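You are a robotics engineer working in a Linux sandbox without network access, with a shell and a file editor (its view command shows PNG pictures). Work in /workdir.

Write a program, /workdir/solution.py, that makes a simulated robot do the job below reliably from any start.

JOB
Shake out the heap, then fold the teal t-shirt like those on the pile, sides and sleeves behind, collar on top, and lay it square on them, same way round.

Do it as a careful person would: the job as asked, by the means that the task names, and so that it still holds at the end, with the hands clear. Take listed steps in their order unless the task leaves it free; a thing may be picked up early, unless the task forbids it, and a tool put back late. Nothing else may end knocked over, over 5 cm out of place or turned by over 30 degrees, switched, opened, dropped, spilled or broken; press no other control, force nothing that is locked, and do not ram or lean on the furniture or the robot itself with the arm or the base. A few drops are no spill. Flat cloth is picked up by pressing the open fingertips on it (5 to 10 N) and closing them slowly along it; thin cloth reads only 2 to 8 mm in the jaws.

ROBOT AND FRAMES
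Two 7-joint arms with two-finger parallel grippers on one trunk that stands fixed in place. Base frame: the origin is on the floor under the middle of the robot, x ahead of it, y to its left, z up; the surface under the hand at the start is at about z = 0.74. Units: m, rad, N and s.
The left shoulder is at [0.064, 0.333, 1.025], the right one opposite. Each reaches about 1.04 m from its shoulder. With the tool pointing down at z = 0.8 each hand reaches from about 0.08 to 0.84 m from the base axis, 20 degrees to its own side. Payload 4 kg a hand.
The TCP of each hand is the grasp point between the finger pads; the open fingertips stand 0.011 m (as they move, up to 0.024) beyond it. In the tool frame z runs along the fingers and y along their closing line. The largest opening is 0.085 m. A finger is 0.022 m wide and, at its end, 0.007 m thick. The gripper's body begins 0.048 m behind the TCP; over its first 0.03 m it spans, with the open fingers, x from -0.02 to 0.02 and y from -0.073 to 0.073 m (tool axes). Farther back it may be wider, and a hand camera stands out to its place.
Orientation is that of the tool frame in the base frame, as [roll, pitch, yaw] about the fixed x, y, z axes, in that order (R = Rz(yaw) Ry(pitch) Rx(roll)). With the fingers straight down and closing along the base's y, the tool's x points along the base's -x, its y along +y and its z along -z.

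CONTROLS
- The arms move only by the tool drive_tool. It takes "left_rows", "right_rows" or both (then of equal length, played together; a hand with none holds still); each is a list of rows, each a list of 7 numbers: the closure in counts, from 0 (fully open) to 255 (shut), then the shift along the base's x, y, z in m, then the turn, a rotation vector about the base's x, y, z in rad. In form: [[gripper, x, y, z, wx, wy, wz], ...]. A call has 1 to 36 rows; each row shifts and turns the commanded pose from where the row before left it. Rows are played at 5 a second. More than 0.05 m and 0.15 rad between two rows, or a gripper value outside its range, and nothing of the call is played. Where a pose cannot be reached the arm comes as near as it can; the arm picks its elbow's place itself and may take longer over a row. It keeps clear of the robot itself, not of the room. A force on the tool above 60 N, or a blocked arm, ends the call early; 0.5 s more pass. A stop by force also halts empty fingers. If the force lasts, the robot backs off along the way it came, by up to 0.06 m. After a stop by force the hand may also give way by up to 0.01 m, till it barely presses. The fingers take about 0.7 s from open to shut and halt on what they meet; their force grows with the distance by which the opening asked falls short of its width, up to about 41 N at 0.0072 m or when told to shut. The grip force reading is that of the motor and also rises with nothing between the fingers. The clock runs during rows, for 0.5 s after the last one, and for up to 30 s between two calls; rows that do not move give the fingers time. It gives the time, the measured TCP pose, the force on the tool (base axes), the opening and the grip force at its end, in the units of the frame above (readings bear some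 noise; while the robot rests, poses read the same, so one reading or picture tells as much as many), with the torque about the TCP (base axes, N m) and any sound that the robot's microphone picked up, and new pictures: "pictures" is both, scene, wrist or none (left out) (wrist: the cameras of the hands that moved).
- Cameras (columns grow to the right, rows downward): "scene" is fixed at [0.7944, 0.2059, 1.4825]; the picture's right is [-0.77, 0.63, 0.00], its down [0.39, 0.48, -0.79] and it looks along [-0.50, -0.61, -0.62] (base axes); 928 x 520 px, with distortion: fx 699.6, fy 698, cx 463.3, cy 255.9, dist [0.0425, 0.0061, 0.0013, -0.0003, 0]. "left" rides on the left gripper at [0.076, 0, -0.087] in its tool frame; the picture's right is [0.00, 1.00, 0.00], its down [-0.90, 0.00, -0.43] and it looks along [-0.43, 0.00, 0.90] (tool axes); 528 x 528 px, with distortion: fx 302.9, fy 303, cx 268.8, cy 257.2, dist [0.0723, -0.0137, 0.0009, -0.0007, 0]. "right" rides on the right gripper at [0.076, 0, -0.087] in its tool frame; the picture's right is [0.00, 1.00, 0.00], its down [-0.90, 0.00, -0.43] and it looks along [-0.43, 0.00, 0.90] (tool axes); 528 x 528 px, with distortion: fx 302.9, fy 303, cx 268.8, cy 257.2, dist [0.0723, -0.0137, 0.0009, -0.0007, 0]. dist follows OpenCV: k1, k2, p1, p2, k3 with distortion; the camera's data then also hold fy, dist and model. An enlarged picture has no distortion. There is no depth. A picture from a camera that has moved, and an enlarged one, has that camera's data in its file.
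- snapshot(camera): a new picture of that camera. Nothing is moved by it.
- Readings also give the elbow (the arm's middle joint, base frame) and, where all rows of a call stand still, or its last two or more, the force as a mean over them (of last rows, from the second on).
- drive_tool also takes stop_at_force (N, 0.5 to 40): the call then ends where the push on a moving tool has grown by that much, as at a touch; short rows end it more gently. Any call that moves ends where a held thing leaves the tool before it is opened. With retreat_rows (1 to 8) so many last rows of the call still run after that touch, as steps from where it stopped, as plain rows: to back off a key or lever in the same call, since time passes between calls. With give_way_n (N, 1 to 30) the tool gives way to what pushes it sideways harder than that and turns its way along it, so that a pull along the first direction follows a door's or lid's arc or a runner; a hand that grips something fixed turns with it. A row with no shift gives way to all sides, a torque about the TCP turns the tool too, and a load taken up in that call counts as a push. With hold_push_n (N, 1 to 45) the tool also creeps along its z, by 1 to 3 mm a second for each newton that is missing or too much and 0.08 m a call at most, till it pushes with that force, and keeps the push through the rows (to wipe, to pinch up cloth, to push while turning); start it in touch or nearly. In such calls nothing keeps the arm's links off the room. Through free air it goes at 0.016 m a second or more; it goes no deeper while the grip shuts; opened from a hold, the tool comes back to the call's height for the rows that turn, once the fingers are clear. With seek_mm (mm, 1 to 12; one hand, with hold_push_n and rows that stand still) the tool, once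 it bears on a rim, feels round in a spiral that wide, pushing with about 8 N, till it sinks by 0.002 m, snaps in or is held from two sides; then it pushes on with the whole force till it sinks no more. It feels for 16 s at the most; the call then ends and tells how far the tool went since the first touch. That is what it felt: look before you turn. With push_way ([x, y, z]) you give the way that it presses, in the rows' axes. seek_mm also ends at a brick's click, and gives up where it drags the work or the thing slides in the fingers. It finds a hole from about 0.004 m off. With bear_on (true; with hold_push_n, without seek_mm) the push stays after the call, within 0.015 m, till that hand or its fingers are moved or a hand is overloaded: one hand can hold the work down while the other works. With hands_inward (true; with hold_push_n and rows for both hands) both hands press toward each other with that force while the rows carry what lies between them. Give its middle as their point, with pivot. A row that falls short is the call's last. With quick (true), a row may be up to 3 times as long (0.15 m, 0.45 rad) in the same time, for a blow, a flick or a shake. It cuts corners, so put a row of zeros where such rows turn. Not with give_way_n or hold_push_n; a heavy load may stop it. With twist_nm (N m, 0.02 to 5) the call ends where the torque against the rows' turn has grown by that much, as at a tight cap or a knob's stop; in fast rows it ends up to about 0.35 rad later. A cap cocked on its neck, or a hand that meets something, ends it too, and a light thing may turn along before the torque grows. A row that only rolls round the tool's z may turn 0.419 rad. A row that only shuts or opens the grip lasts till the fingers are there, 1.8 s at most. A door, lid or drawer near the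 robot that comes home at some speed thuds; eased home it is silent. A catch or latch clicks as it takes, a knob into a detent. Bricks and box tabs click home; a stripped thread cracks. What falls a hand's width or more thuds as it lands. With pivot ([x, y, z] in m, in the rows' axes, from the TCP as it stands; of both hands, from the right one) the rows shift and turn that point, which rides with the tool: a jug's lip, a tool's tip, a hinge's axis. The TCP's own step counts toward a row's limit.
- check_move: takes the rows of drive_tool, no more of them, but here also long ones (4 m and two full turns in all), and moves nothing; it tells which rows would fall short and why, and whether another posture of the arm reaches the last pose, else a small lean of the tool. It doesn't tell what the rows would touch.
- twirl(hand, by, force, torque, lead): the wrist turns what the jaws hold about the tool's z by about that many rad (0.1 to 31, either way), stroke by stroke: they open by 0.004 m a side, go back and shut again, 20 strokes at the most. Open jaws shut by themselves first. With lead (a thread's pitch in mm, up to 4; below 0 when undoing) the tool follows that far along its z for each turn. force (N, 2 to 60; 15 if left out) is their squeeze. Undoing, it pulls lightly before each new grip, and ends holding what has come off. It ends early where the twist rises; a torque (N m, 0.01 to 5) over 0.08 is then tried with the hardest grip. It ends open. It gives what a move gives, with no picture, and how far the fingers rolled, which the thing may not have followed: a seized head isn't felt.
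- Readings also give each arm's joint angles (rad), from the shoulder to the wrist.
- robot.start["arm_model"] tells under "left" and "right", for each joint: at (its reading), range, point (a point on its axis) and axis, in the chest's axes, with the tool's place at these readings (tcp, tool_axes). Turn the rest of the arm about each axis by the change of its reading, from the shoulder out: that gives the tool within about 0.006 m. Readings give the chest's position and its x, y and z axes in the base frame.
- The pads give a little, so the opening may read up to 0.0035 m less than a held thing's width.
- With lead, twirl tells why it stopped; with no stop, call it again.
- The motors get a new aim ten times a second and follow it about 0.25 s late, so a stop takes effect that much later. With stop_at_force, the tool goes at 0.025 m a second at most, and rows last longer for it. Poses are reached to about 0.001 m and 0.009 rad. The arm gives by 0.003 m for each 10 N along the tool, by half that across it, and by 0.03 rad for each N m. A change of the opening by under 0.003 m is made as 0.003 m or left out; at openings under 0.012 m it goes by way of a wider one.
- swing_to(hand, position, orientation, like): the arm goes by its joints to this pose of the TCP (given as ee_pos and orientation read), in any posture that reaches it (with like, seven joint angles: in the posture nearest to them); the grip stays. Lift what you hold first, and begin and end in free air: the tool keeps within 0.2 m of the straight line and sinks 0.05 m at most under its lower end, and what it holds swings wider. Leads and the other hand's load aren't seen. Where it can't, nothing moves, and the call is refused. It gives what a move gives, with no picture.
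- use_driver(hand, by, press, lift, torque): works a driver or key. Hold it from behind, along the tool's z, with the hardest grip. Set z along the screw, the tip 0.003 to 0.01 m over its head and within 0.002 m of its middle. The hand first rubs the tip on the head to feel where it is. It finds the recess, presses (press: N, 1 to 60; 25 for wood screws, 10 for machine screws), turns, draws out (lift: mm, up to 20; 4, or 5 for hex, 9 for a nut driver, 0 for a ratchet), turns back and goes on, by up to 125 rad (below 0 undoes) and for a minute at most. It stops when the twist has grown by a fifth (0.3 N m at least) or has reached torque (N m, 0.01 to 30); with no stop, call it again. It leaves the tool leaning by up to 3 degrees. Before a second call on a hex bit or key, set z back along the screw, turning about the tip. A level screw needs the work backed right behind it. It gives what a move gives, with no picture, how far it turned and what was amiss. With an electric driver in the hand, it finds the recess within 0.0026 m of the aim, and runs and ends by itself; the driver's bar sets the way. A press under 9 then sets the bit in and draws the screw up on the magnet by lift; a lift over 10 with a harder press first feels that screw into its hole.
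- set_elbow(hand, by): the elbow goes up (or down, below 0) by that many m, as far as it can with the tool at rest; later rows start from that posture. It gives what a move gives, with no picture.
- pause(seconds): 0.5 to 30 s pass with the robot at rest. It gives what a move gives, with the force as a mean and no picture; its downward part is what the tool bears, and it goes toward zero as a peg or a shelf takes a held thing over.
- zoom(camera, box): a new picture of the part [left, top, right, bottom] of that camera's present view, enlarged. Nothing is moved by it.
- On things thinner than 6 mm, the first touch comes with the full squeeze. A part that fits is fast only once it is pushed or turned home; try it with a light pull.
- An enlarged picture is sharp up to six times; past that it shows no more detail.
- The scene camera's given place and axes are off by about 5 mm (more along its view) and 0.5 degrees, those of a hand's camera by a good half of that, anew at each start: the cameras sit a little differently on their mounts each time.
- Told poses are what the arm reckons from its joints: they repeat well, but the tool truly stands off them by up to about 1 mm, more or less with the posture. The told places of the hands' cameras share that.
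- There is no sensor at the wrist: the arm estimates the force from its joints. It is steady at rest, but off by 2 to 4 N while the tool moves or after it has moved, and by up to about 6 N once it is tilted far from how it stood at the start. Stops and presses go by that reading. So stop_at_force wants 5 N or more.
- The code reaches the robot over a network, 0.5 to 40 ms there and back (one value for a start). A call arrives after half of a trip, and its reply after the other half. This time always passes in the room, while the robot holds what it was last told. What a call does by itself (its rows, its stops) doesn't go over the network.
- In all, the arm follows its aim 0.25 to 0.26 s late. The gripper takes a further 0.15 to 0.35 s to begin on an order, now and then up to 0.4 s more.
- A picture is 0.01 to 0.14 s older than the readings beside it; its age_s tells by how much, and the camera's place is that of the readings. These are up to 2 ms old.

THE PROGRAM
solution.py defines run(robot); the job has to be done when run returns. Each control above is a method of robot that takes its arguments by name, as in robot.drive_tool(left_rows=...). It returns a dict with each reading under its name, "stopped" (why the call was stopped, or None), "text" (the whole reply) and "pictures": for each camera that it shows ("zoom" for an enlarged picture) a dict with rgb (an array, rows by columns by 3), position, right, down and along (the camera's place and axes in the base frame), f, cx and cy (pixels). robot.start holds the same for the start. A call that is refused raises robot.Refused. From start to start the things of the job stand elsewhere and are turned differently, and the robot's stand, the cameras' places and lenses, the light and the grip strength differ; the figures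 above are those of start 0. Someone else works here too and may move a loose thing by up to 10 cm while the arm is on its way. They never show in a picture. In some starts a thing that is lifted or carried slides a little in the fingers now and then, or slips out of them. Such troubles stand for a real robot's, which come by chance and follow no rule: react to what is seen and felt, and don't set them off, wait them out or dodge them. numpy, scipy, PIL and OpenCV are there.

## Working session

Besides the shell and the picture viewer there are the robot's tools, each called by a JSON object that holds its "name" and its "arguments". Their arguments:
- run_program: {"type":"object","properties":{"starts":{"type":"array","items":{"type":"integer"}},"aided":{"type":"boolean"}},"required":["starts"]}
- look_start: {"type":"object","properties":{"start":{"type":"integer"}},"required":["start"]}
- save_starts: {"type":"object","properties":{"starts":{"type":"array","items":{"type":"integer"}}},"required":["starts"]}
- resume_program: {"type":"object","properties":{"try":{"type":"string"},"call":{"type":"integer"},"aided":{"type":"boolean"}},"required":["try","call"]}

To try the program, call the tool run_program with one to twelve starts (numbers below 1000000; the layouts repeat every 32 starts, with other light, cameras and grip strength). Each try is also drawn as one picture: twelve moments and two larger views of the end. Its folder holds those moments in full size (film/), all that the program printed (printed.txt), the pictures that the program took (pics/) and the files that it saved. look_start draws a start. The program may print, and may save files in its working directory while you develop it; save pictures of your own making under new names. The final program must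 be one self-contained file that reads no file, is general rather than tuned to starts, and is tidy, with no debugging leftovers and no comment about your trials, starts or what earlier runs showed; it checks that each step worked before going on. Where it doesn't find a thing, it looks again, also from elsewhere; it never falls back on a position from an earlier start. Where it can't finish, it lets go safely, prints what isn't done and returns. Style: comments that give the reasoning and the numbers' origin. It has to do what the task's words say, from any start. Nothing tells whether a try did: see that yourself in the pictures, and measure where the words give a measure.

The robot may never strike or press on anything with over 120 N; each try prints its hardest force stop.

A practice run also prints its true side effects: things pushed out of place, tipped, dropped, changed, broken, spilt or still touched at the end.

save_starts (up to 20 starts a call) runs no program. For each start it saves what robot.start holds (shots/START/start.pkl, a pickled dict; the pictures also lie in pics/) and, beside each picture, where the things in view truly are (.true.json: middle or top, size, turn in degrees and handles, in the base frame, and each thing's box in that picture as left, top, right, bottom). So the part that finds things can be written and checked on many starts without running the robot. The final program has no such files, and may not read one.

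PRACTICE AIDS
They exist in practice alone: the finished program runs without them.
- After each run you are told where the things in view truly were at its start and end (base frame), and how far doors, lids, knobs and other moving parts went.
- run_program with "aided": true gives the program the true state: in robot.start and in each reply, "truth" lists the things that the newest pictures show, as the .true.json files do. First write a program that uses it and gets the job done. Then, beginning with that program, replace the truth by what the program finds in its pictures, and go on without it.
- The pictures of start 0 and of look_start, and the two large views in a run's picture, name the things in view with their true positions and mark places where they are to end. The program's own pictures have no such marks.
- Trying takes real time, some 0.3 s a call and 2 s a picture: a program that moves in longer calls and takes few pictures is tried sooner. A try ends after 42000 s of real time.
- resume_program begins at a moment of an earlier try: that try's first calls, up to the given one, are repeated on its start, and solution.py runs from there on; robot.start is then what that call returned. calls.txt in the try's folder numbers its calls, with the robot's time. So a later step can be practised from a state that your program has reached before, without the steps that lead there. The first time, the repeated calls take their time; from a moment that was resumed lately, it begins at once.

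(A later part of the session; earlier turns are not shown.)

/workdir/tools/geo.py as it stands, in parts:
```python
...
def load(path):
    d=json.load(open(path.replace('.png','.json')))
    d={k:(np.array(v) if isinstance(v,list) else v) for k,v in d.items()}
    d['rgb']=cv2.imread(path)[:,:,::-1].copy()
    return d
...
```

View /workdir/v/a.png

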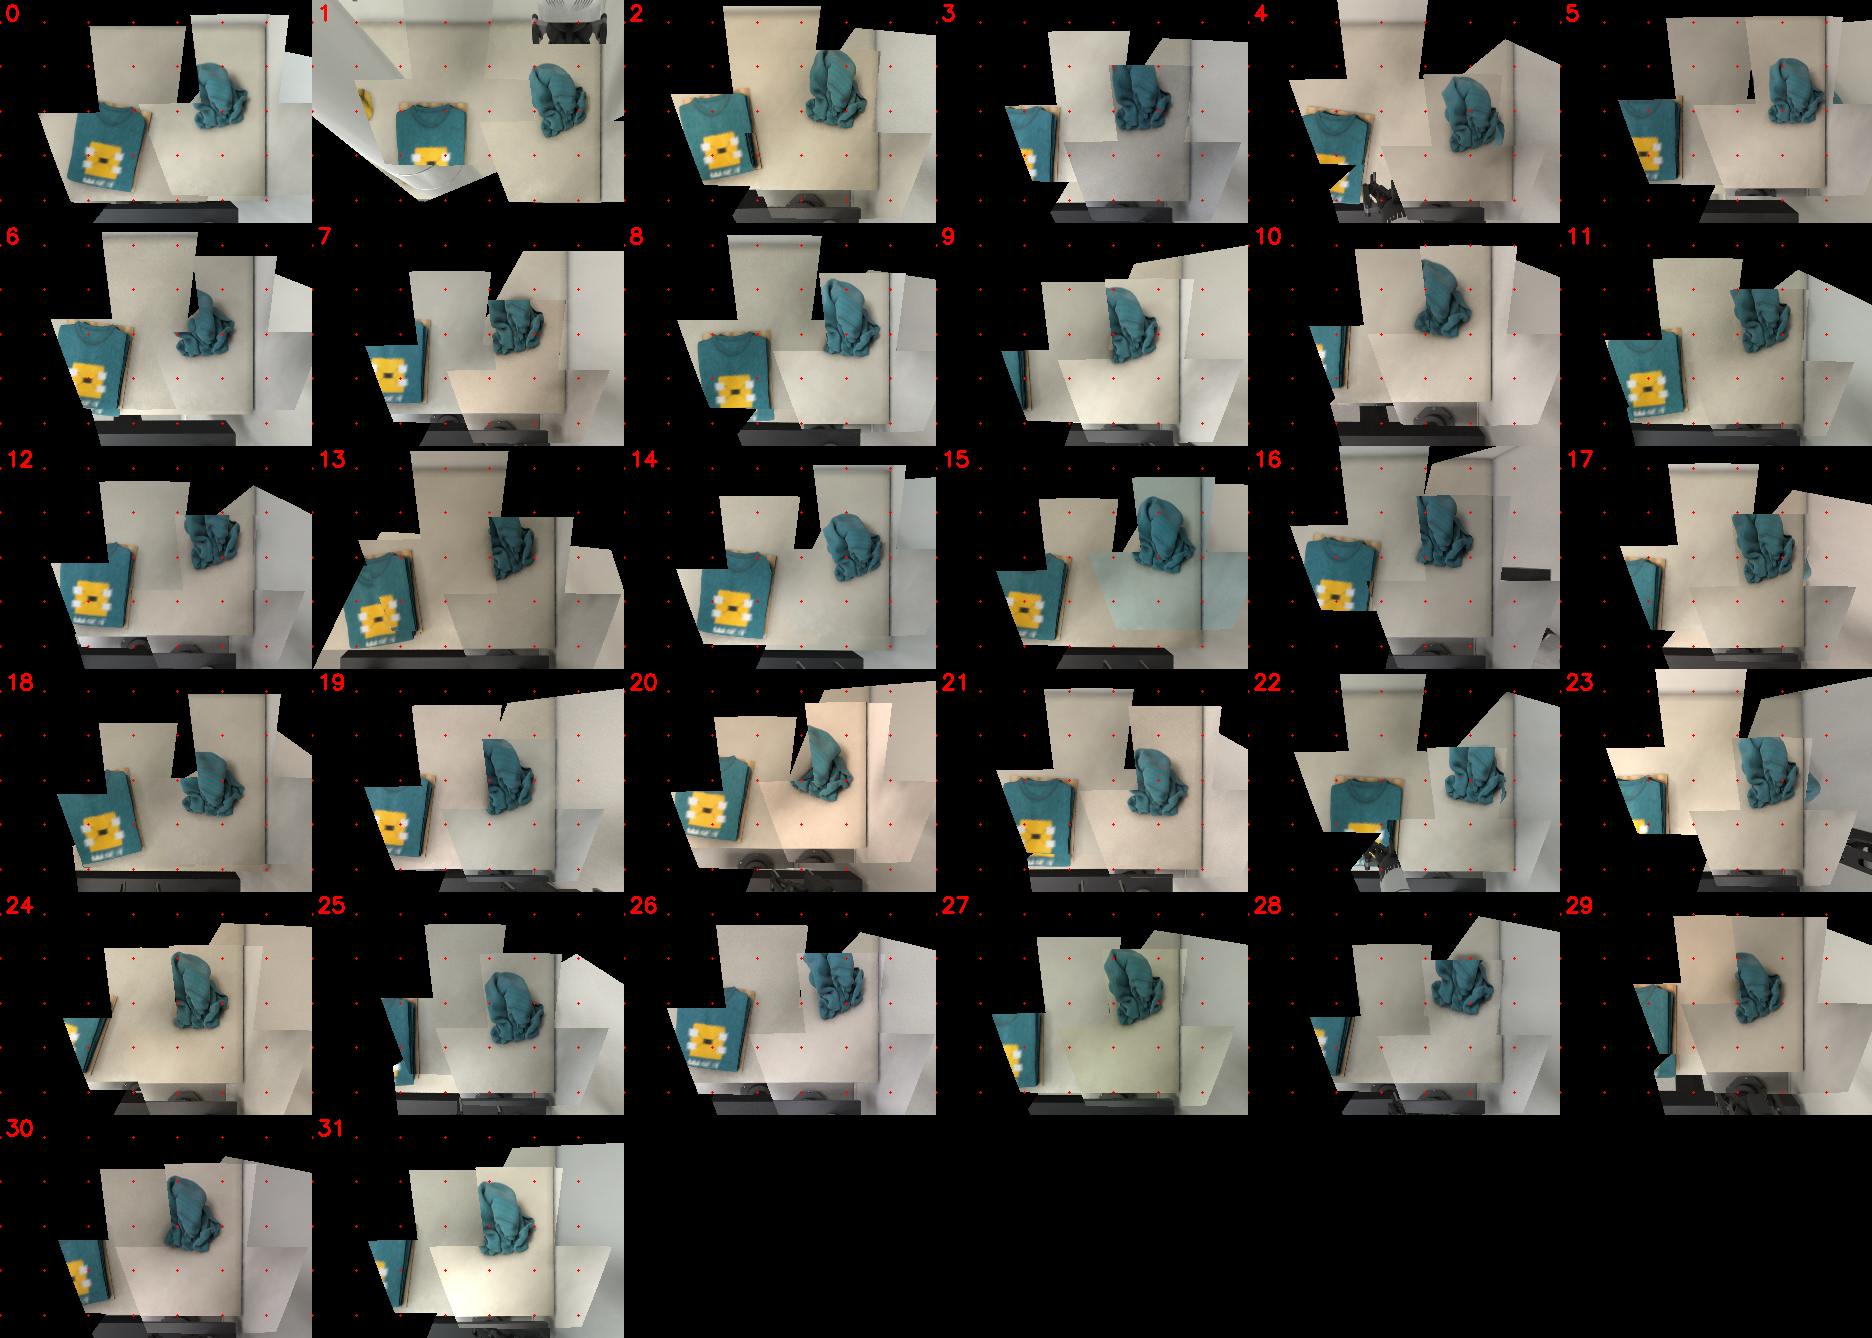

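```bash
cd /workdir; cat > tools/kin.py <<'E'
import numpy as np, pickle
from scipy.spatial.transform import Rotation as Rot
from scipy.optimize import least_squares
def rod(a,t):
    K=np.array([[0,-a[2],a[1]],[a[2],0,-a[0]],[-a[1],a[0],0]]); return np.eye(3)+np.sin(t)*K+(1-np.cos(t))*K@K
class Arm:
    def __init__(s,start,h):
        m=start['arm_model'][h]; c=np.array(start['chest position'])
        s.at=np.array(m['at']); s.rng=np.array(m['range']); s.pt=np.array(m['point'])+c
        s.ax=np.array(m['axis']); s.ax/=np.linalg.norm(s.ax,axis=1)[:,None]
        s.tcp=np.array(m['tcp'])+c; s.R=np.array(m['tool_axes']).T
    def fk(s,q,full=False):
        R=np.eye(3);t=np.zeros(3);P=[];A=[]
        for i in range(7):
            P.append(R@s.pt[i]+t);A.append(R@s.ax[i])
            Ri=rod(s.ax[i],q[i]-s.at[i]); t=t+R@(s.pt[i]-Ri@s.pt[i]); R=R@Ri
        if full: return R@s.tcp+t,R@s.R,np.array(P),np.array(A)
        return R@s.tcp+t,R@s.R
    def ik(s,p,R,q0,it=60):
        q=np.array(q0,float)
        for k in range(it):
            a,B,P,A=s.fk(q,True)
            e=np.r_[p-a,0.3*Rot.from_matrix(R@B.T).as_rotvec()]
            if np.linalg.norm(e)<3e-4: break
            J=np.vstack([np.cross(A,a-P).T,0.3*A.T])
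            dq=J.T@np.linalg.solve(J@J.T+1e-3*np.eye(6),e)
            lock=((q<=s.rng[:,0]+1e-6)&(dq<0))|((q>=s.rng[:,1]-1e-6)&(dq>0))
            if lock.any():
                J[:,lock]=0; dq=J.T@np.linalg.solve(J@J.T+1e-3*np.eye(6),e)
            q=np.clip(q+dq*min(1,0.4/max(1e-9,abs(dq).max())),s.rng[:,0],s.rng[:,1])
        return q,np.linalg.norm(e)
def tool(z,x):
    z=np.array(z,float);z/=np.linalg.norm(z);x=np.array(x,float);x-=z*(x@z);x/=np.linalg.norm(x)
    return np.stack([x,np.cross(z,x),z],1)
E
cat > /tmp/a.py <<'E'
import sys; sys.path.insert(0,'tools')
from kin import *
st=pickle.load(open('shots/0/start.pkl','rb'))
np.set_printoptions(precision=2,suppress=True,linewidth=200)
for h in ('left','right'):
    a=Arm(st,h); p,R,P,A=a.fk(np.zeros(7),True); print(h,p,R,P,A)
a=Arm(st,'right')
for tilt in (0,15,30,45,60,90):
    t=np.radians(tilt)
    R=tool([np.sin(t),0,-np.cos(t)],[np.cos(t),0,np.sin(t)])
    print('tilt',tilt)
    for x in np.arange(0.2,1.01,0.1):
        ok=[]
        for z in np.arange(0.75,2.0,0.05):
            q,e=a.ik(np.array([x,-0.25,z]),R,[0,0.4,0,1.2,0,1.2,0]); ok.append(z if e<2e-3 else np.nan)
        ok=np.array(ok)
        print('  x %.1f'%x, ''.join('#' if o==o else '.' for o in ok), np.nanmax(np.r_[0,ok]).round(2))
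E
python3 /tmp/a.py; python3 -c "import mujoco; print(mujoco.__version__)"
```

```text
left [0.06 0.33 2.07] [[-1. -0.  0.]
 [ 0. -1. -0.]
 [ 0. -0.  1.]] [[0.06 0.33 0.9 ]
 [0.06 0.34 1.02]
 [0.06 0.34 1.24]
 [0.06 0.34 1.45]
 [0.06 0.33 1.65]
 [0.06 0.33 1.76]
 [0.06 0.33 1.93]] [[ 0.  0. -1.]
 [ 0.  1.  0.]
 [ 0. -0.  1.]
 [ 0.  1.  0.]
 [ 0.  0.  1.]
 [ 0.  1. -0.]
 [ 0. -0.  1.]]
right [ 0.06 -0.33  2.07] [[-1.  0. -0.]
 [-0. -1. -0.]
 [-0. -0.  1.]] [[ 0.06 -0.33  0.9 ]
 [ 0.06 -0.34  1.02]
 [ 0.06 -0.34  1.24]
 [ 0.06 -0.34  1.45]
 [ 0.06 -0.33  1.65]
 [ 0.06 -0.33  1.76]
 [ 0.06 -0.33  1.93]] [[ 0.  0.  1.]
 [-0.  1.  0.]
 [ 0. -0. -1.]
 [-0.  1.  0.]
 [ 0.  0. -1.]
 [-0.  1.  0.]
 [ 0.  0. -1.]]
tilt 0
  x 0.2 ...########.............. 1.25
  x 0.3 ###########.............. 1.25
  x 0.4 ###########.............. 1.25
  x 0.5 ##########............... 1.2
  x 0.6 #########................ 1.15
  x 0.7 #######.................. 1.05
  x 0.8 ......................... 0.0
  x 0.9 ......................... 0.0
  x 1.0 ......................... 0.0
tilt 15
  x 0.2 ....########............. 1.3
  x 0.3 ...##########............ 1.35
  x 0.4 #############............ 1.35
  x 0.5 ############............. 1.3
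  x 0.6 ###########.............. 1.25
  x 0.7 #########................ 1.15
  x 0.8 ######................... 1.0
  x 0.9 ......................... 0.0
  x 1.0 ......................... 0.0
tilt 30
  x 0.2 .....#########........... 1.4
  x 0.3 .....#########........... 1.4
  x 0.4 ...###########........... 1.4
  x 0.5 ##############........... 1.4
  x 0.6 #############............ 1.35
  x 0.7 ############............. 1.3
  x 0.8 #########................ 1.15
  x 0.9 ######................... 1.0
  x 1.0 ......................... 0.0
tilt 45
  x 0.2 ......#########.......... 1.45
  x 0.3 ......##########......... 1.5
  x 0.4 .....###########......... 1.5
  x 0.5 #..#############......... 1.5
  x 0.6 ###############.......... 1.45
  x 0.7 ##############........... 1.4
  x 0.8 ############............. 1.3
  x 0.9 #########................ 1.15
  x 1.0 ####..................... 0.9
tilt 60
  x 0.2 .......##########........ 1.55
  x 0.3 .......###########....... 1.6
  x 0.4 .......##########........ 1.55
  x 0.5 ......###########........ 1.55
  x 0.6 #################........ 1.55
  x 0.7 ################......... 1.5
  x 0.8 ##############........... 1.4
  x 0.9 ############............. 1.3
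  x 1.0 #########................ 1.15
tilt 90
  x 0.2 ###......###########..... 1.7
  x 0.3 ##........###########.... 1.75
  x 0.4 ##........##########..... 1.7
  x 0.5 ##........##########..... 1.7
  x 0.6 ####################..... 1.7
  x 0.7 ###################...... 1.65
  x 0.8 ##################....... 1.6
  x 0.9 ################......... 1.5
  x 1.0 #############............ 1.35
3.10.0
```

```bash
cd /workdir; cat > solution.py <<'E'
import numpy as np, time, pickle, os
from scipy.spatial.transform import Rotation as Rot
def tool(z,x):
    z=np.array(z,float);z/=np.linalg.norm(z);x=np.array(x,float);x-=z*(x@z);x/=np.linalg.norm(x)
    return Rot.from_matrix(np.stack([x,np.cross(z,x),z],1))
def lean(az,tilt,roll=0):
    a,t=np.radians(az),np.radians(tilt); d=np.array([np.cos(a),np.sin(a),0]); U=np.array([0,0,1.])
    return tool(d*np.sin(t)-U*np.cos(t),d*np.cos(t)+U*np.sin(t))*Rot.from_euler('z',roll,degrees=True)
class Bot:
    def __init__(s,robot):
        s.r=robot; s.st=dict(robot.start); s.t0=time.time(); s.g={h:(0 if s.st[h+'_width']>0.03 else 255) for h in('left','right')}; s.n=0
    def pose(s,h): return np.array(s.st[h+'_ee_pos']), Rot.from_euler('xyz',s.st[h+'_orientation'])
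    def call(s,name,**k):
        r=getattr(s.r,name)(**k); s.st.update(r); s.n+=1
        print(f"#{s.n} {name} t={s.st['time']} wall={time.time()-s.t0:.0f} stop={r.get('stopped')}")
        for h in('left','right'):
            print('   ',h,s.st[h+'_ee_pos'],'w',s.st[h+'_width'],'F',s.st[h+'_contact_force'],'q',np.round(s.st[h+'_joint angles'],2).tolist())
        for l in r['text'].split('\n'):
            if ':' not in l or l.split(':')[0] not in r: 
                if 'allow a turn' not in l: print('    >',l[:200])
        for t in r.get('truth',[]):
            if t['name']=='teal t-shirt': print('    T',{k:t[k] for k in('own_corners','neck','lies_open','top_z')})
        return r
    def go(s,pics='none',step=0.045,rstep=0.14,hold=0,kw={},**t):
        n=1;d={}
        for h,(p,R) in t.items():
            p0,R0=s.pose(h); d[h]=(np.array(p)-p0,(R*R0.inv()).as_rotvec() if R is not None else np.zeros(3))
            n=max(n,int(np.ceil(np.linalg.norm(d[h][0])/step)),int(np.ceil(np.linalg.norm(d[h][1])/rstep)))
        rows={h+'_rows':[[s.g[h],*(a/n),*(b/n)]]*n+[[s.g[h],0,0,0,0,0,0]]*hold for h,(a,b) in d.items()}
        for i in range(0,n+hold,36):
            r=s.call('drive_tool',pictures=pics if i+36>=n+hold else 'none',**{k:v[i:i+36] for k,v in rows.items()},**kw)
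        return r
    def grip(s,h,g,n=1,pics='none',**kw):
        gs=np.linspace(s.g[h],g,n+1)[1:]; s.g[h]=g
        return s.call('drive_tool',pictures=pics,**{h+'_rows':[[float(x),0,0,0,0,0,0] for x in gs]},**kw)
    def swing(s,h,p,R,like=None):
        k={} if like is None else {'like':like}
        return s.call('swing_to',hand=h,position=list(map(float,p)),orientation=R.as_euler('xyz').tolist(),**k)
    def snap(s,c): return s.call('snapshot',camera=c)
def run(robot):
    print(os.getcwd(),os.listdir('.'))
    b=Bot(robot)
    b.swing('left',[0.45,0.3,1.25],lean(0,25),[0,0.3,0,1.2,0,1.2,0])
    b.swing('right',[0.5,-0.35,1.2],lean(0,25),[0,0.3,0,1.2,0,1.2,0])
    b.snap('left');b.snap('right')
    b.go(right=([0.67,-0.39,0.95],lean(0,0)),pics='wrist')
    b.go(right=([0.67,-0.39,0.84],lean(0,0)))
    b.grip('right',255,4,pics='both')
    b.go(right=([0.6,-0.3,1.2],lean(0,25)),pics='both')
    b.go(right=([0.6,-0.25,1.65],lean(0,90)),left=([0.55,0.3,1.2],lean(-80,85)),pics='both')
    b.call('pause',seconds=2)
    b.snap('left');b.snap('scene')
E
```

```text
(no output)
```

{"name": "run_program", "arguments": {"starts": [0], "aided": true}}

```text
start 0: the program ran to its end; ended at 35 s after 12 calls; force stops 0; side effects: shop tee is still touched; picture: runs/005_start0/film.png
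truly, at the start (base frame, m): teal t-shirt middle [0.63, -0.384, 0.786], its own corners (two of the hem, then the upper outer ends) [[0.527, -0.354, 0.742], [0.561, -0.368, 0.741], [0.539, -0.436, 0.77], [0.537, -0.422, 0.744]], the middle of its top edge [0.69, -0.398, 0.819], 13% lying open; folded teal t-shirt middle [0.44, 0.113, 0.775], turned -101.0 degrees; folded teal t-shirt middle [0.454, 0.104, 0.755], turned -103.0 degrees; stock board middle [0.448, 0.108, 0.743], turned -102.0 degrees
truly, at the end (base frame, m): teal t-shirt middle [0.647, -0.247, 1.429], its own corners (two of the hem, then the upper outer ends) [[0.597, -0.241, 1.156], [0.685, -0.294, 1.111], [0.697, -0.261, 1.299], [0.587, -0.286, 1.428]], the middle of its top edge [0.643, -0.245, 1.624], 7% lying open
.6, 0.7] q [-0.06, 0.9, 0.09, 1.13, -0.08, 1.11, 0.15]
    T {'own_corners': [[0.526, -0.353, 0.742], [0.561, -0.368, 0.741], [0.539, -0.437, 0.772], [0.536, -0.422, 0.743]], 'neck': [0.699, -0.393, 0.792], 'lies_open': 0.13, 'top_z': 0.865}
#8 drive_tool t=29.3 wall=446 stop=None
    left [0.4501, 0.3003, 1.25] w 0.0852 F [-2.3, -0.8, -0.3] q [-0.04, -0.09, -0.12, 1.38, 0.03, 1.42, -0.09]
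    right [0.5996, -0.2994, 1.1994] w 0.0075 F [-0.9, -1.4, -2.4] q [0.13, 0.24, 0.09, 1.18, 0.0, 1.29, -0.05]
    T {'own_corners': [[0.519, -0.353, 0.742], [0.571, -0.374, 0.741], [0.696, -0.307, 0.793], [0.523, -0.324, 1.011]], 'neck': [0.629, -0.297, 1.125], 'lies_open': 0.09, 'top_z': 1.209}
#9 drive_tool t=32.9 wall=545 stop=None
    left [0.5503, 0.2995, 1.2009] w 0.0852 F [-2.4, -2.8, -4.6] q [-0.41, 0.6, 0.25, 1.47, -1.4, 1.98, 2.14]
    right [0.5994, -0.2506, 1.6512] w 0.0075 F [-0.4, -2.0, -2.4] q [0.29, 0.01, -0.04, 0.85, 0.49, 0.77, -0.37]
    T {'own_corners': [[0.599, -0.237, 1.157], [0.686, -0.291, 1.112], [0.699, -0.259, 1.3], [0.588, -0.283, 1.429]], 'neck': [0.643, -0.245, 1.625], 'lies_open': 0.07, 'top_z': 1.695}
#10 pause t=35.4 wall=612 stop=None
    left [0.5502, 0.2993, 1.201] w 0.0852 F [-2.5, -2.8, -4.6] q [-0.41, 0.6, 0.25, 1.47, -1.4, 1.98, 2.14]
    right [0.5997, -0.2507, 1.6508] w 0.0075 F [-1.1, -2.5, -2.3] q [0.29, 0.01, -0.04, 0.85, 0.49, 0.77, -0.37]
    T {'own_corners': [[0.597, -0.241, 1.156], [0.685, -0.294, 1.111], [0.697, -0.261, 1.299], [0.587, -0.286, 1.428]], 'neck': [0.643, -0.245, 1.624], 'lies_open': 0.07, 'top_z': 1.694}
#11 snapshot t=35.4 wall=613 stop=None
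    left [0.5502, 0.2993, 1.201] w 0.0852 F [-2.5, -2.8, -4.6] q [-0.41, 0.6, 0.25, 1.47, -1.4, 1.98, 2.14]
    right [0.5997, -0.2507, 1.6508] w 0.0075 F [-1.1, -2.5, -2.3] q [0.29, 0.01, -0.04, 0.85, 0.49, 0.77, -0.37]
    > taken
    T {'own_corners': [[0.597, -0.241, 1.156], [0.685, -0.294, 1.111], [0.697, -0.261, 1.299], [0.587, -0.286, 1.428]], 'neck': [0.643, -0.245, 1.624], 'lies_open': 0.07, 'top_z': 1.694}
#12 snapshot t=35.4 wall=615 stop=None
    left [0.5502, 0.2993, 1.201] w 0.0852 F [-2.5, -2.8, -4.6] q [-0.41, 0.6, 0.25, 1.47, -1.4, 1.98, 2.14]
    right [0.5997, -0.2507, 1.6508] w 0.0075 F [-1.1, -2.5, -2.3] q [0.29, 0.01, -0.04, 0.85, 0.49, 0.77, -0.37]
    > taken
    T {'own_corners': [[0.597, -0.241, 1.156], [0.685, -0.294, 1.111], [0.697, -0.261, 1.299], [0.587, -0.286, 1.428]], 'neck': [0.643, -0.245, 1.624], 'lies_open': 0.07, 'top_z': 1.694}
```

```bash
cd /workdir; head -1 runs/005_start0/printed.txt; grep "^#" runs/005_start0/printed.txt; ls runs/005_start0/pics | grep png; cat > tools/sheet.py <<'E'
import sys, cv2, numpy as np, os
# usage: sheet.py height per_row files...
H=int(sys.argv[1]); W=int(sys.argv[2]); ims=[]
for f in sys.argv[3:]:
    im=cv2.imread(f); im=cv2.resize(im,(int(im.shape[1]*H/im.shape[0]),H),interpolation=cv2.INTER_AREA)
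    cv2.putText(im,os.path.basename(f)[:-4],(3,14),0,0.45,(0,0,255),1); ims.append(im)
rows=[[]]
for im in ims:
    if sum(i.shape[1] for i in rows[-1])+im.shape[1]>W and rows[-1]: rows.append([])
    rows[-1].append(im)
rows=[np.hstack(r) for r in rows]; w=max(r.shape[1] for r in rows)
cv2.imwrite('/workdir/v/a.png',np.vstack([np.pad(r,((0,0),(0,w-r.shape[1]),(0,0))) for r in rows]))
E
python3 tools/sheet.py 400 1600 $(ls runs/005_start0/pics/*.png | tail -n +4)
```

```text
/workdir/runs/005_start0 ['.link', 'solution.py', 'printed.txt', 'pics']
#1 swing_to t=7.7 wall=17 stop=None
#2 swing_to t=16.0 wall=35 stop=None
#3 snapshot t=16.0 wall=37 stop=None
#4 snapshot t=16.0 wall=38 stop=None
#5 drive_tool t=17.9 wall=42 stop=None
#6 drive_tool t=19.0 wall=55 stop=None
#7 drive_tool t=26.9 wall=376 stop=None
#8 drive_tool t=29.3 wall=446 stop=None
#9 drive_tool t=32.9 wall=545 stop=None
#10 pause t=35.4 wall=612 stop=None
#11 snapshot t=35.4 wall=613 stop=None
#12 snapshot t=35.4 wall=615 stop=None
000_left.png
000_right.png
000_scene.png
005_left.png
006_right.png
007_right.png
009_right.png
009_scene.png
010_right.png
010_scene.png
011_left.png
011_right.png
011_scene.png
013_left.png
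014_scene.png
```

View /workdir/v/a.png

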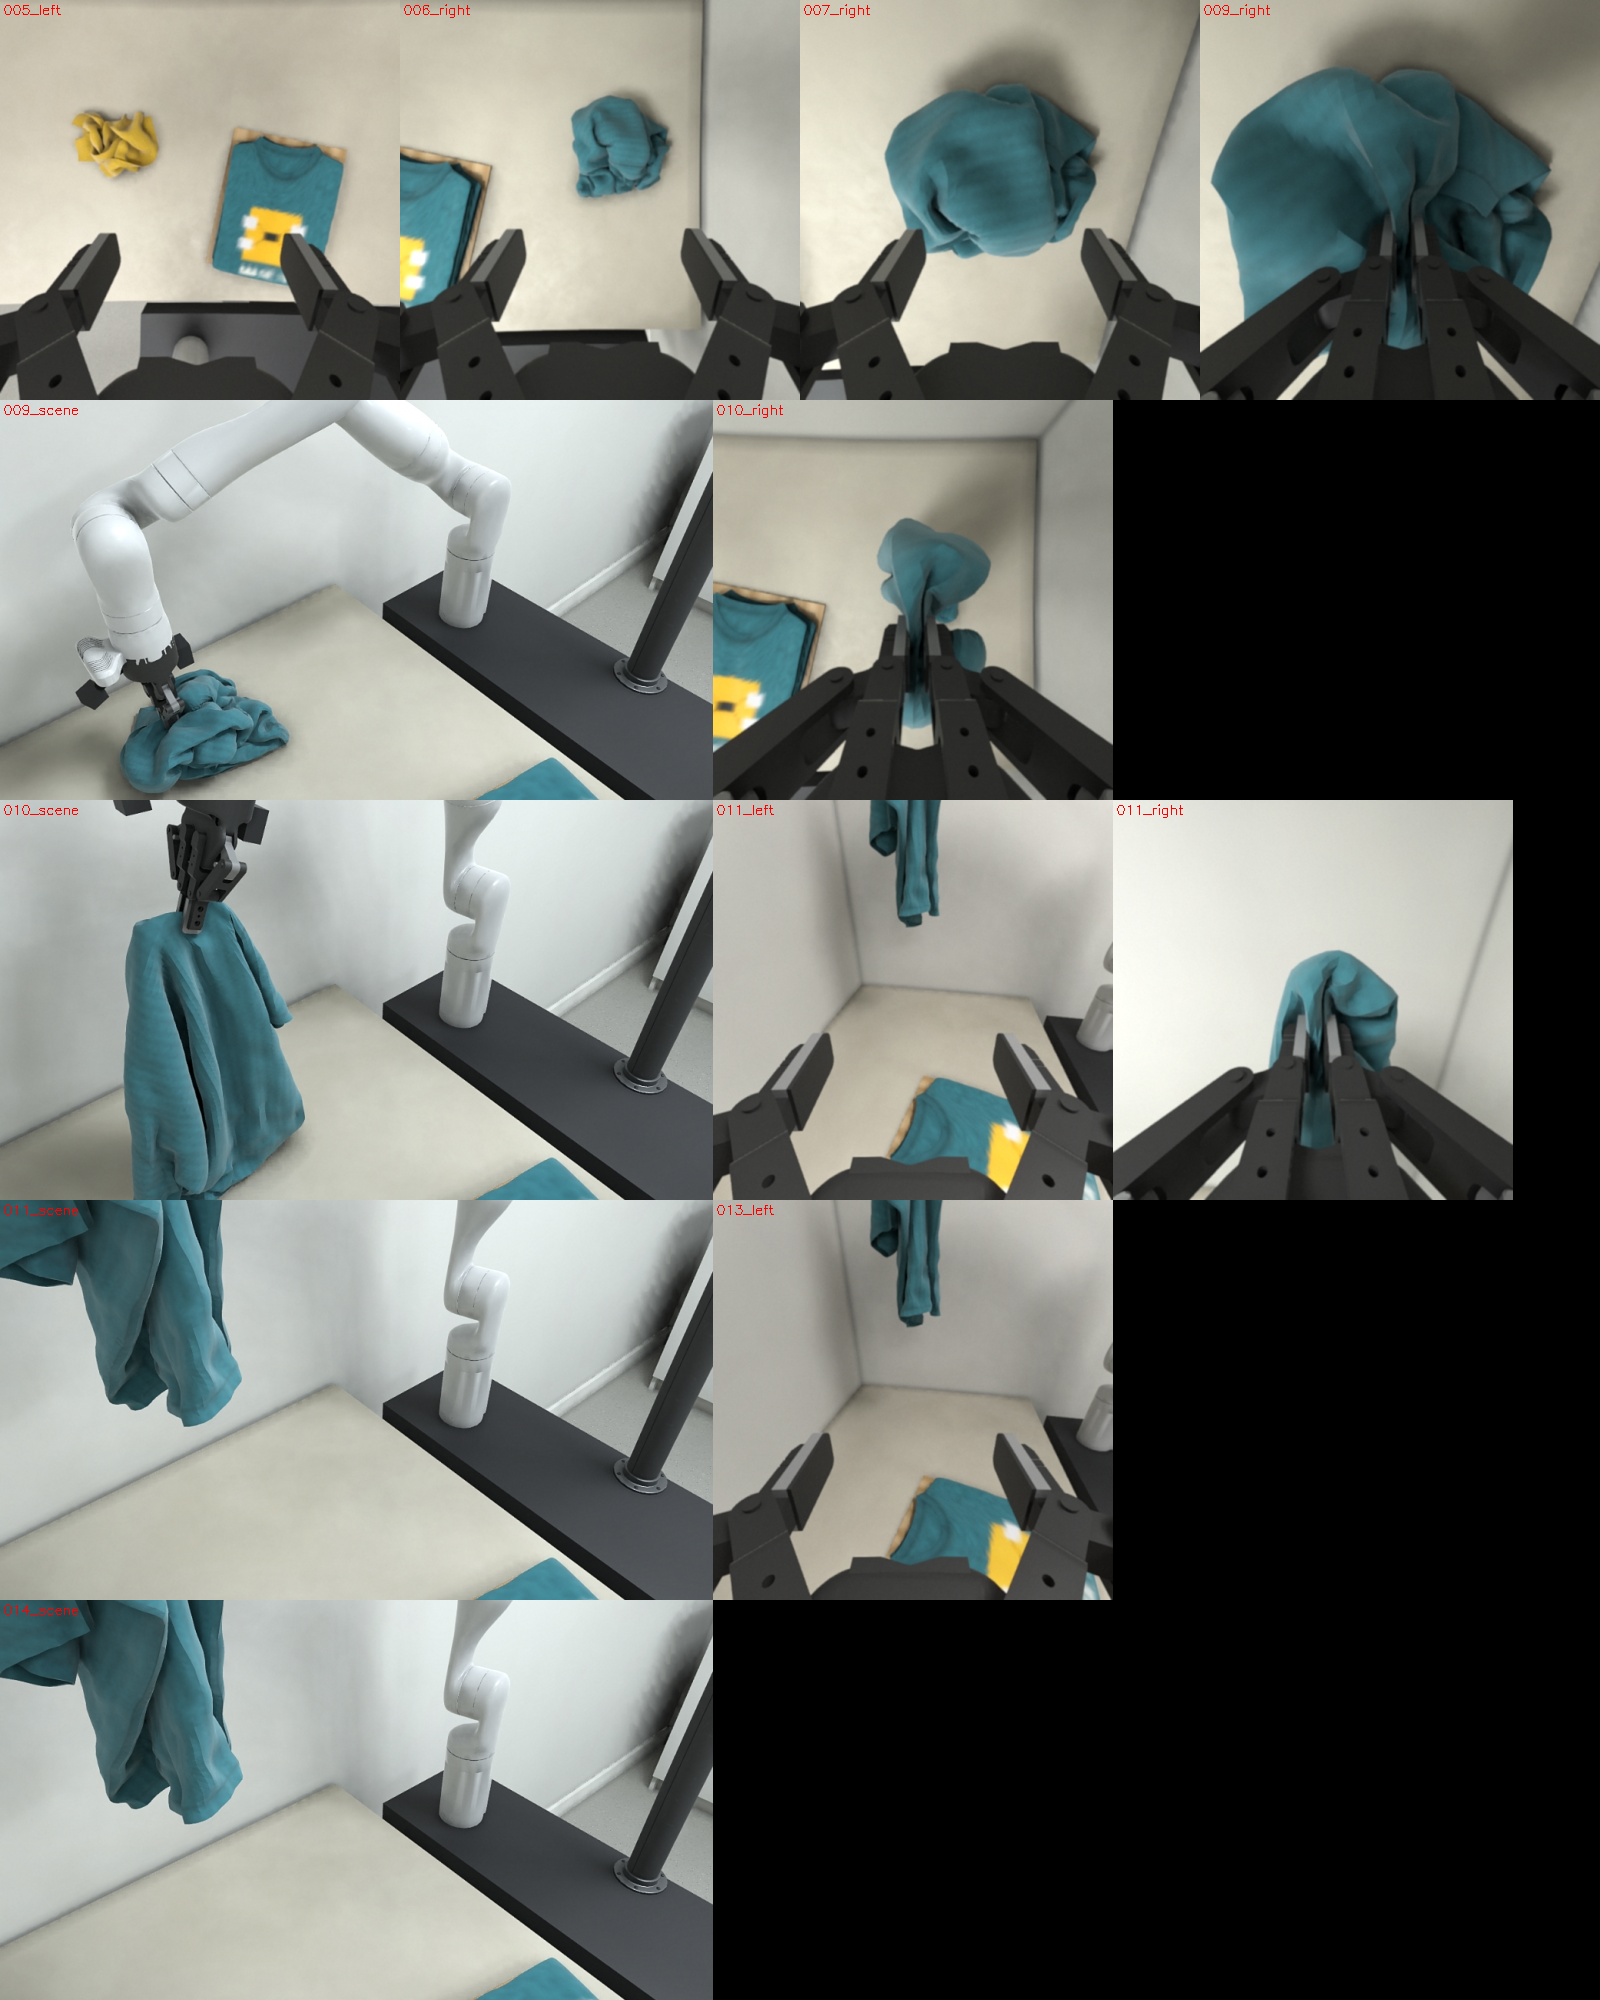

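```bash
cd /workdir
cat > /tmp/a.py <<'E'
import sys; sys.path.insert(0,'tools')
from kin import *
st=pickle.load(open('shots/0/start.pkl','rb'))
np.set_printoptions(precision=2,suppress=True,linewidth=200)
def lean(az,tilt,roll=0):
    a,t=np.radians(az),np.radians(tilt); d=np.array([np.cos(a),np.sin(a),0]); U=np.array([0,0,1.])
    return tool(d*np.sin(t)-U*np.cos(t),d*np.cos(t)+U*np.sin(t))@rod([0,0,1],np.radians(roll))
def path(a,q,poses):
    for p,R in poses:
        p0,R0=a.fk(q); rv=Rot.from_matrix(R@R0.T).as_rotvec(); w=0
        for s in np.linspace(0,1,16)[1:]:
            q,e=a.ik(p0+s*(np.array(p)-p0),Rot.from_rotvec(rv*s).as_matrix()@R0,q); w=max(w,e)
        print(p,q,'err %.3f worst %.3f'%(e,w), 'elbow',a.fk(q,True)[2][3])
    return q
L=Arm(st,'left')
q0=np.array([0,0.1,0,1.3,0,1.3,0.])
for z in (0.9,1.1,1.3):
    print('z',z)
    path(L,q0,[([0.6,0.35,z+0.05],lean(-75,75)),([0.45,0.2,z+0.05],lean(-45,70)),([0.6,-0.05,z],lean(-45,70)),([0.6,-0.05,1.72],lean(-35,100)),([0.5,-0.05,1.8],lean(-35,110))])
E
python3 /tmp/a.py; cat runs/005_start0/calls.txt | head -5; ls -la runs/005_start0/
```

```text
z 0.9
[0.6, 0.35, 0.9500000000000001] [-0.65  0.97 -0.1   1.44 -1.1   1.53  2.43] err 0.000 worst 0.000 elbow [0.33 0.54 1.26]
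[0.45, 0.2, 0.9500000000000001] [-0.5   0.54 -0.12  2.53 -1.86  1.11  3.05] err 0.030 worst 0.030 elbow [0.25 0.44 1.39]
[0.6, -0.05, 0.9] [ 0.49  0.82  0.01  2.1  -2.8   1.01  3.05] err 0.000 worst 0.001 elbow [0.33 0.19 1.31]
[0.6, -0.05, 1.72] [ 0.53  0.5  -1.1   0.13 -2.04 -0.84  3.05] err 0.000 worst 0.000 elbow [0.23 0.24 1.4 ]
[0.5, -0.05, 1.8] [ 0.65  0.38 -0.99  0.2  -1.92 -0.76  2.87] err 0.000 worst 0.000 elbow [0.18 0.25 1.42]
z 1.1
[0.6, 0.35, 1.1500000000000001] [-0.61  0.69 -0.03  1.28 -1.18  1.75  2.04] err 0.000 worst 0.000 elbow [0.28 0.49 1.35]
[0.45, 0.2, 1.1500000000000001] [-0.49 -0.13 -0.09  2.33 -1.5   1.08  2.12] err 0.000 worst 0.000 elbow [0.01 0.31 1.44]
[0.6, -0.05, 1.1] [ 0.22  0.38 -0.34  1.95 -2.64  0.4   2.88] err 0.000 worst 0.000 elbow [0.21 0.3  1.42]
[0.6, -0.05, 1.72] [ 0.53  0.5  -1.1   0.13 -2.05 -0.84  3.04] err 0.000 worst 0.000 elbow [0.23 0.24 1.4 ]
[0.5, -0.05, 1.8] [ 0.65  0.38 -0.99  0.2  -1.93 -0.76  2.87] err 0.000 worst 0.000 elbow [0.18 0.25 1.42]
z 1.3
[0.6, 0.35, 1.35] [-0.61  0.63 -0.04  0.73 -1.34  1.93  1.44] err 0.000 worst 0.000 elbow [0.26 0.48 1.36]
[0.45, 0.2, 1.35] [-0.53 -0.27 -0.09  1.76 -1.2   1.28  1.37] err 0.000 worst 0.000 elbow [-0.04  0.28  1.43]
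[0.6, -0.05, 1.3] [-0.    0.2  -0.59  1.51 -0.52  0.31  0.68] err 0.000 worst 0.000 elbow [0.14 0.34 1.44]
[0.6, -0.05, 1.72] [ 0.59  0.45 -0.17  0.15  0.16  0.8  -0.02] err 0.000 worst 0.000 elbow [0.21 0.23 1.4 ]
[0.5, -0.05, 1.8] [ 0.8   0.32 -0.04  0.22  0.33  0.7  -0.16] err 0.000 worst 0.000 elbow [0.16 0.24 1.42]
1 7.7 s swing_to
2 16.0 s swing_to
3 16.0 s snapshot
4 16.0 s snapshot
5 17.9 s drive_tool
total 772
drwxr-xr-x 4 agent agent   4096 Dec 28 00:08 .
drwxr-xr-x 5 agent agent   4096 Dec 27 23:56 ..
-rw-r--r-- 1 agent agent    225 Jan  1  1970 calls.txt
drwxr-xr-x 2 agent agent   4096 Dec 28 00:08 film
-rw-r--r-- 1 agent agent 757302 Jan  1  1970 film.png
drwxr-xr-x 2 agent agent   4096 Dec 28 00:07 pics
-rw-r--r-- 1 agent agent   5468 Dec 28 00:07 printed.txt
-rw-r--r-- 1 agent agent   3129 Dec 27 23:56 solution.py
```

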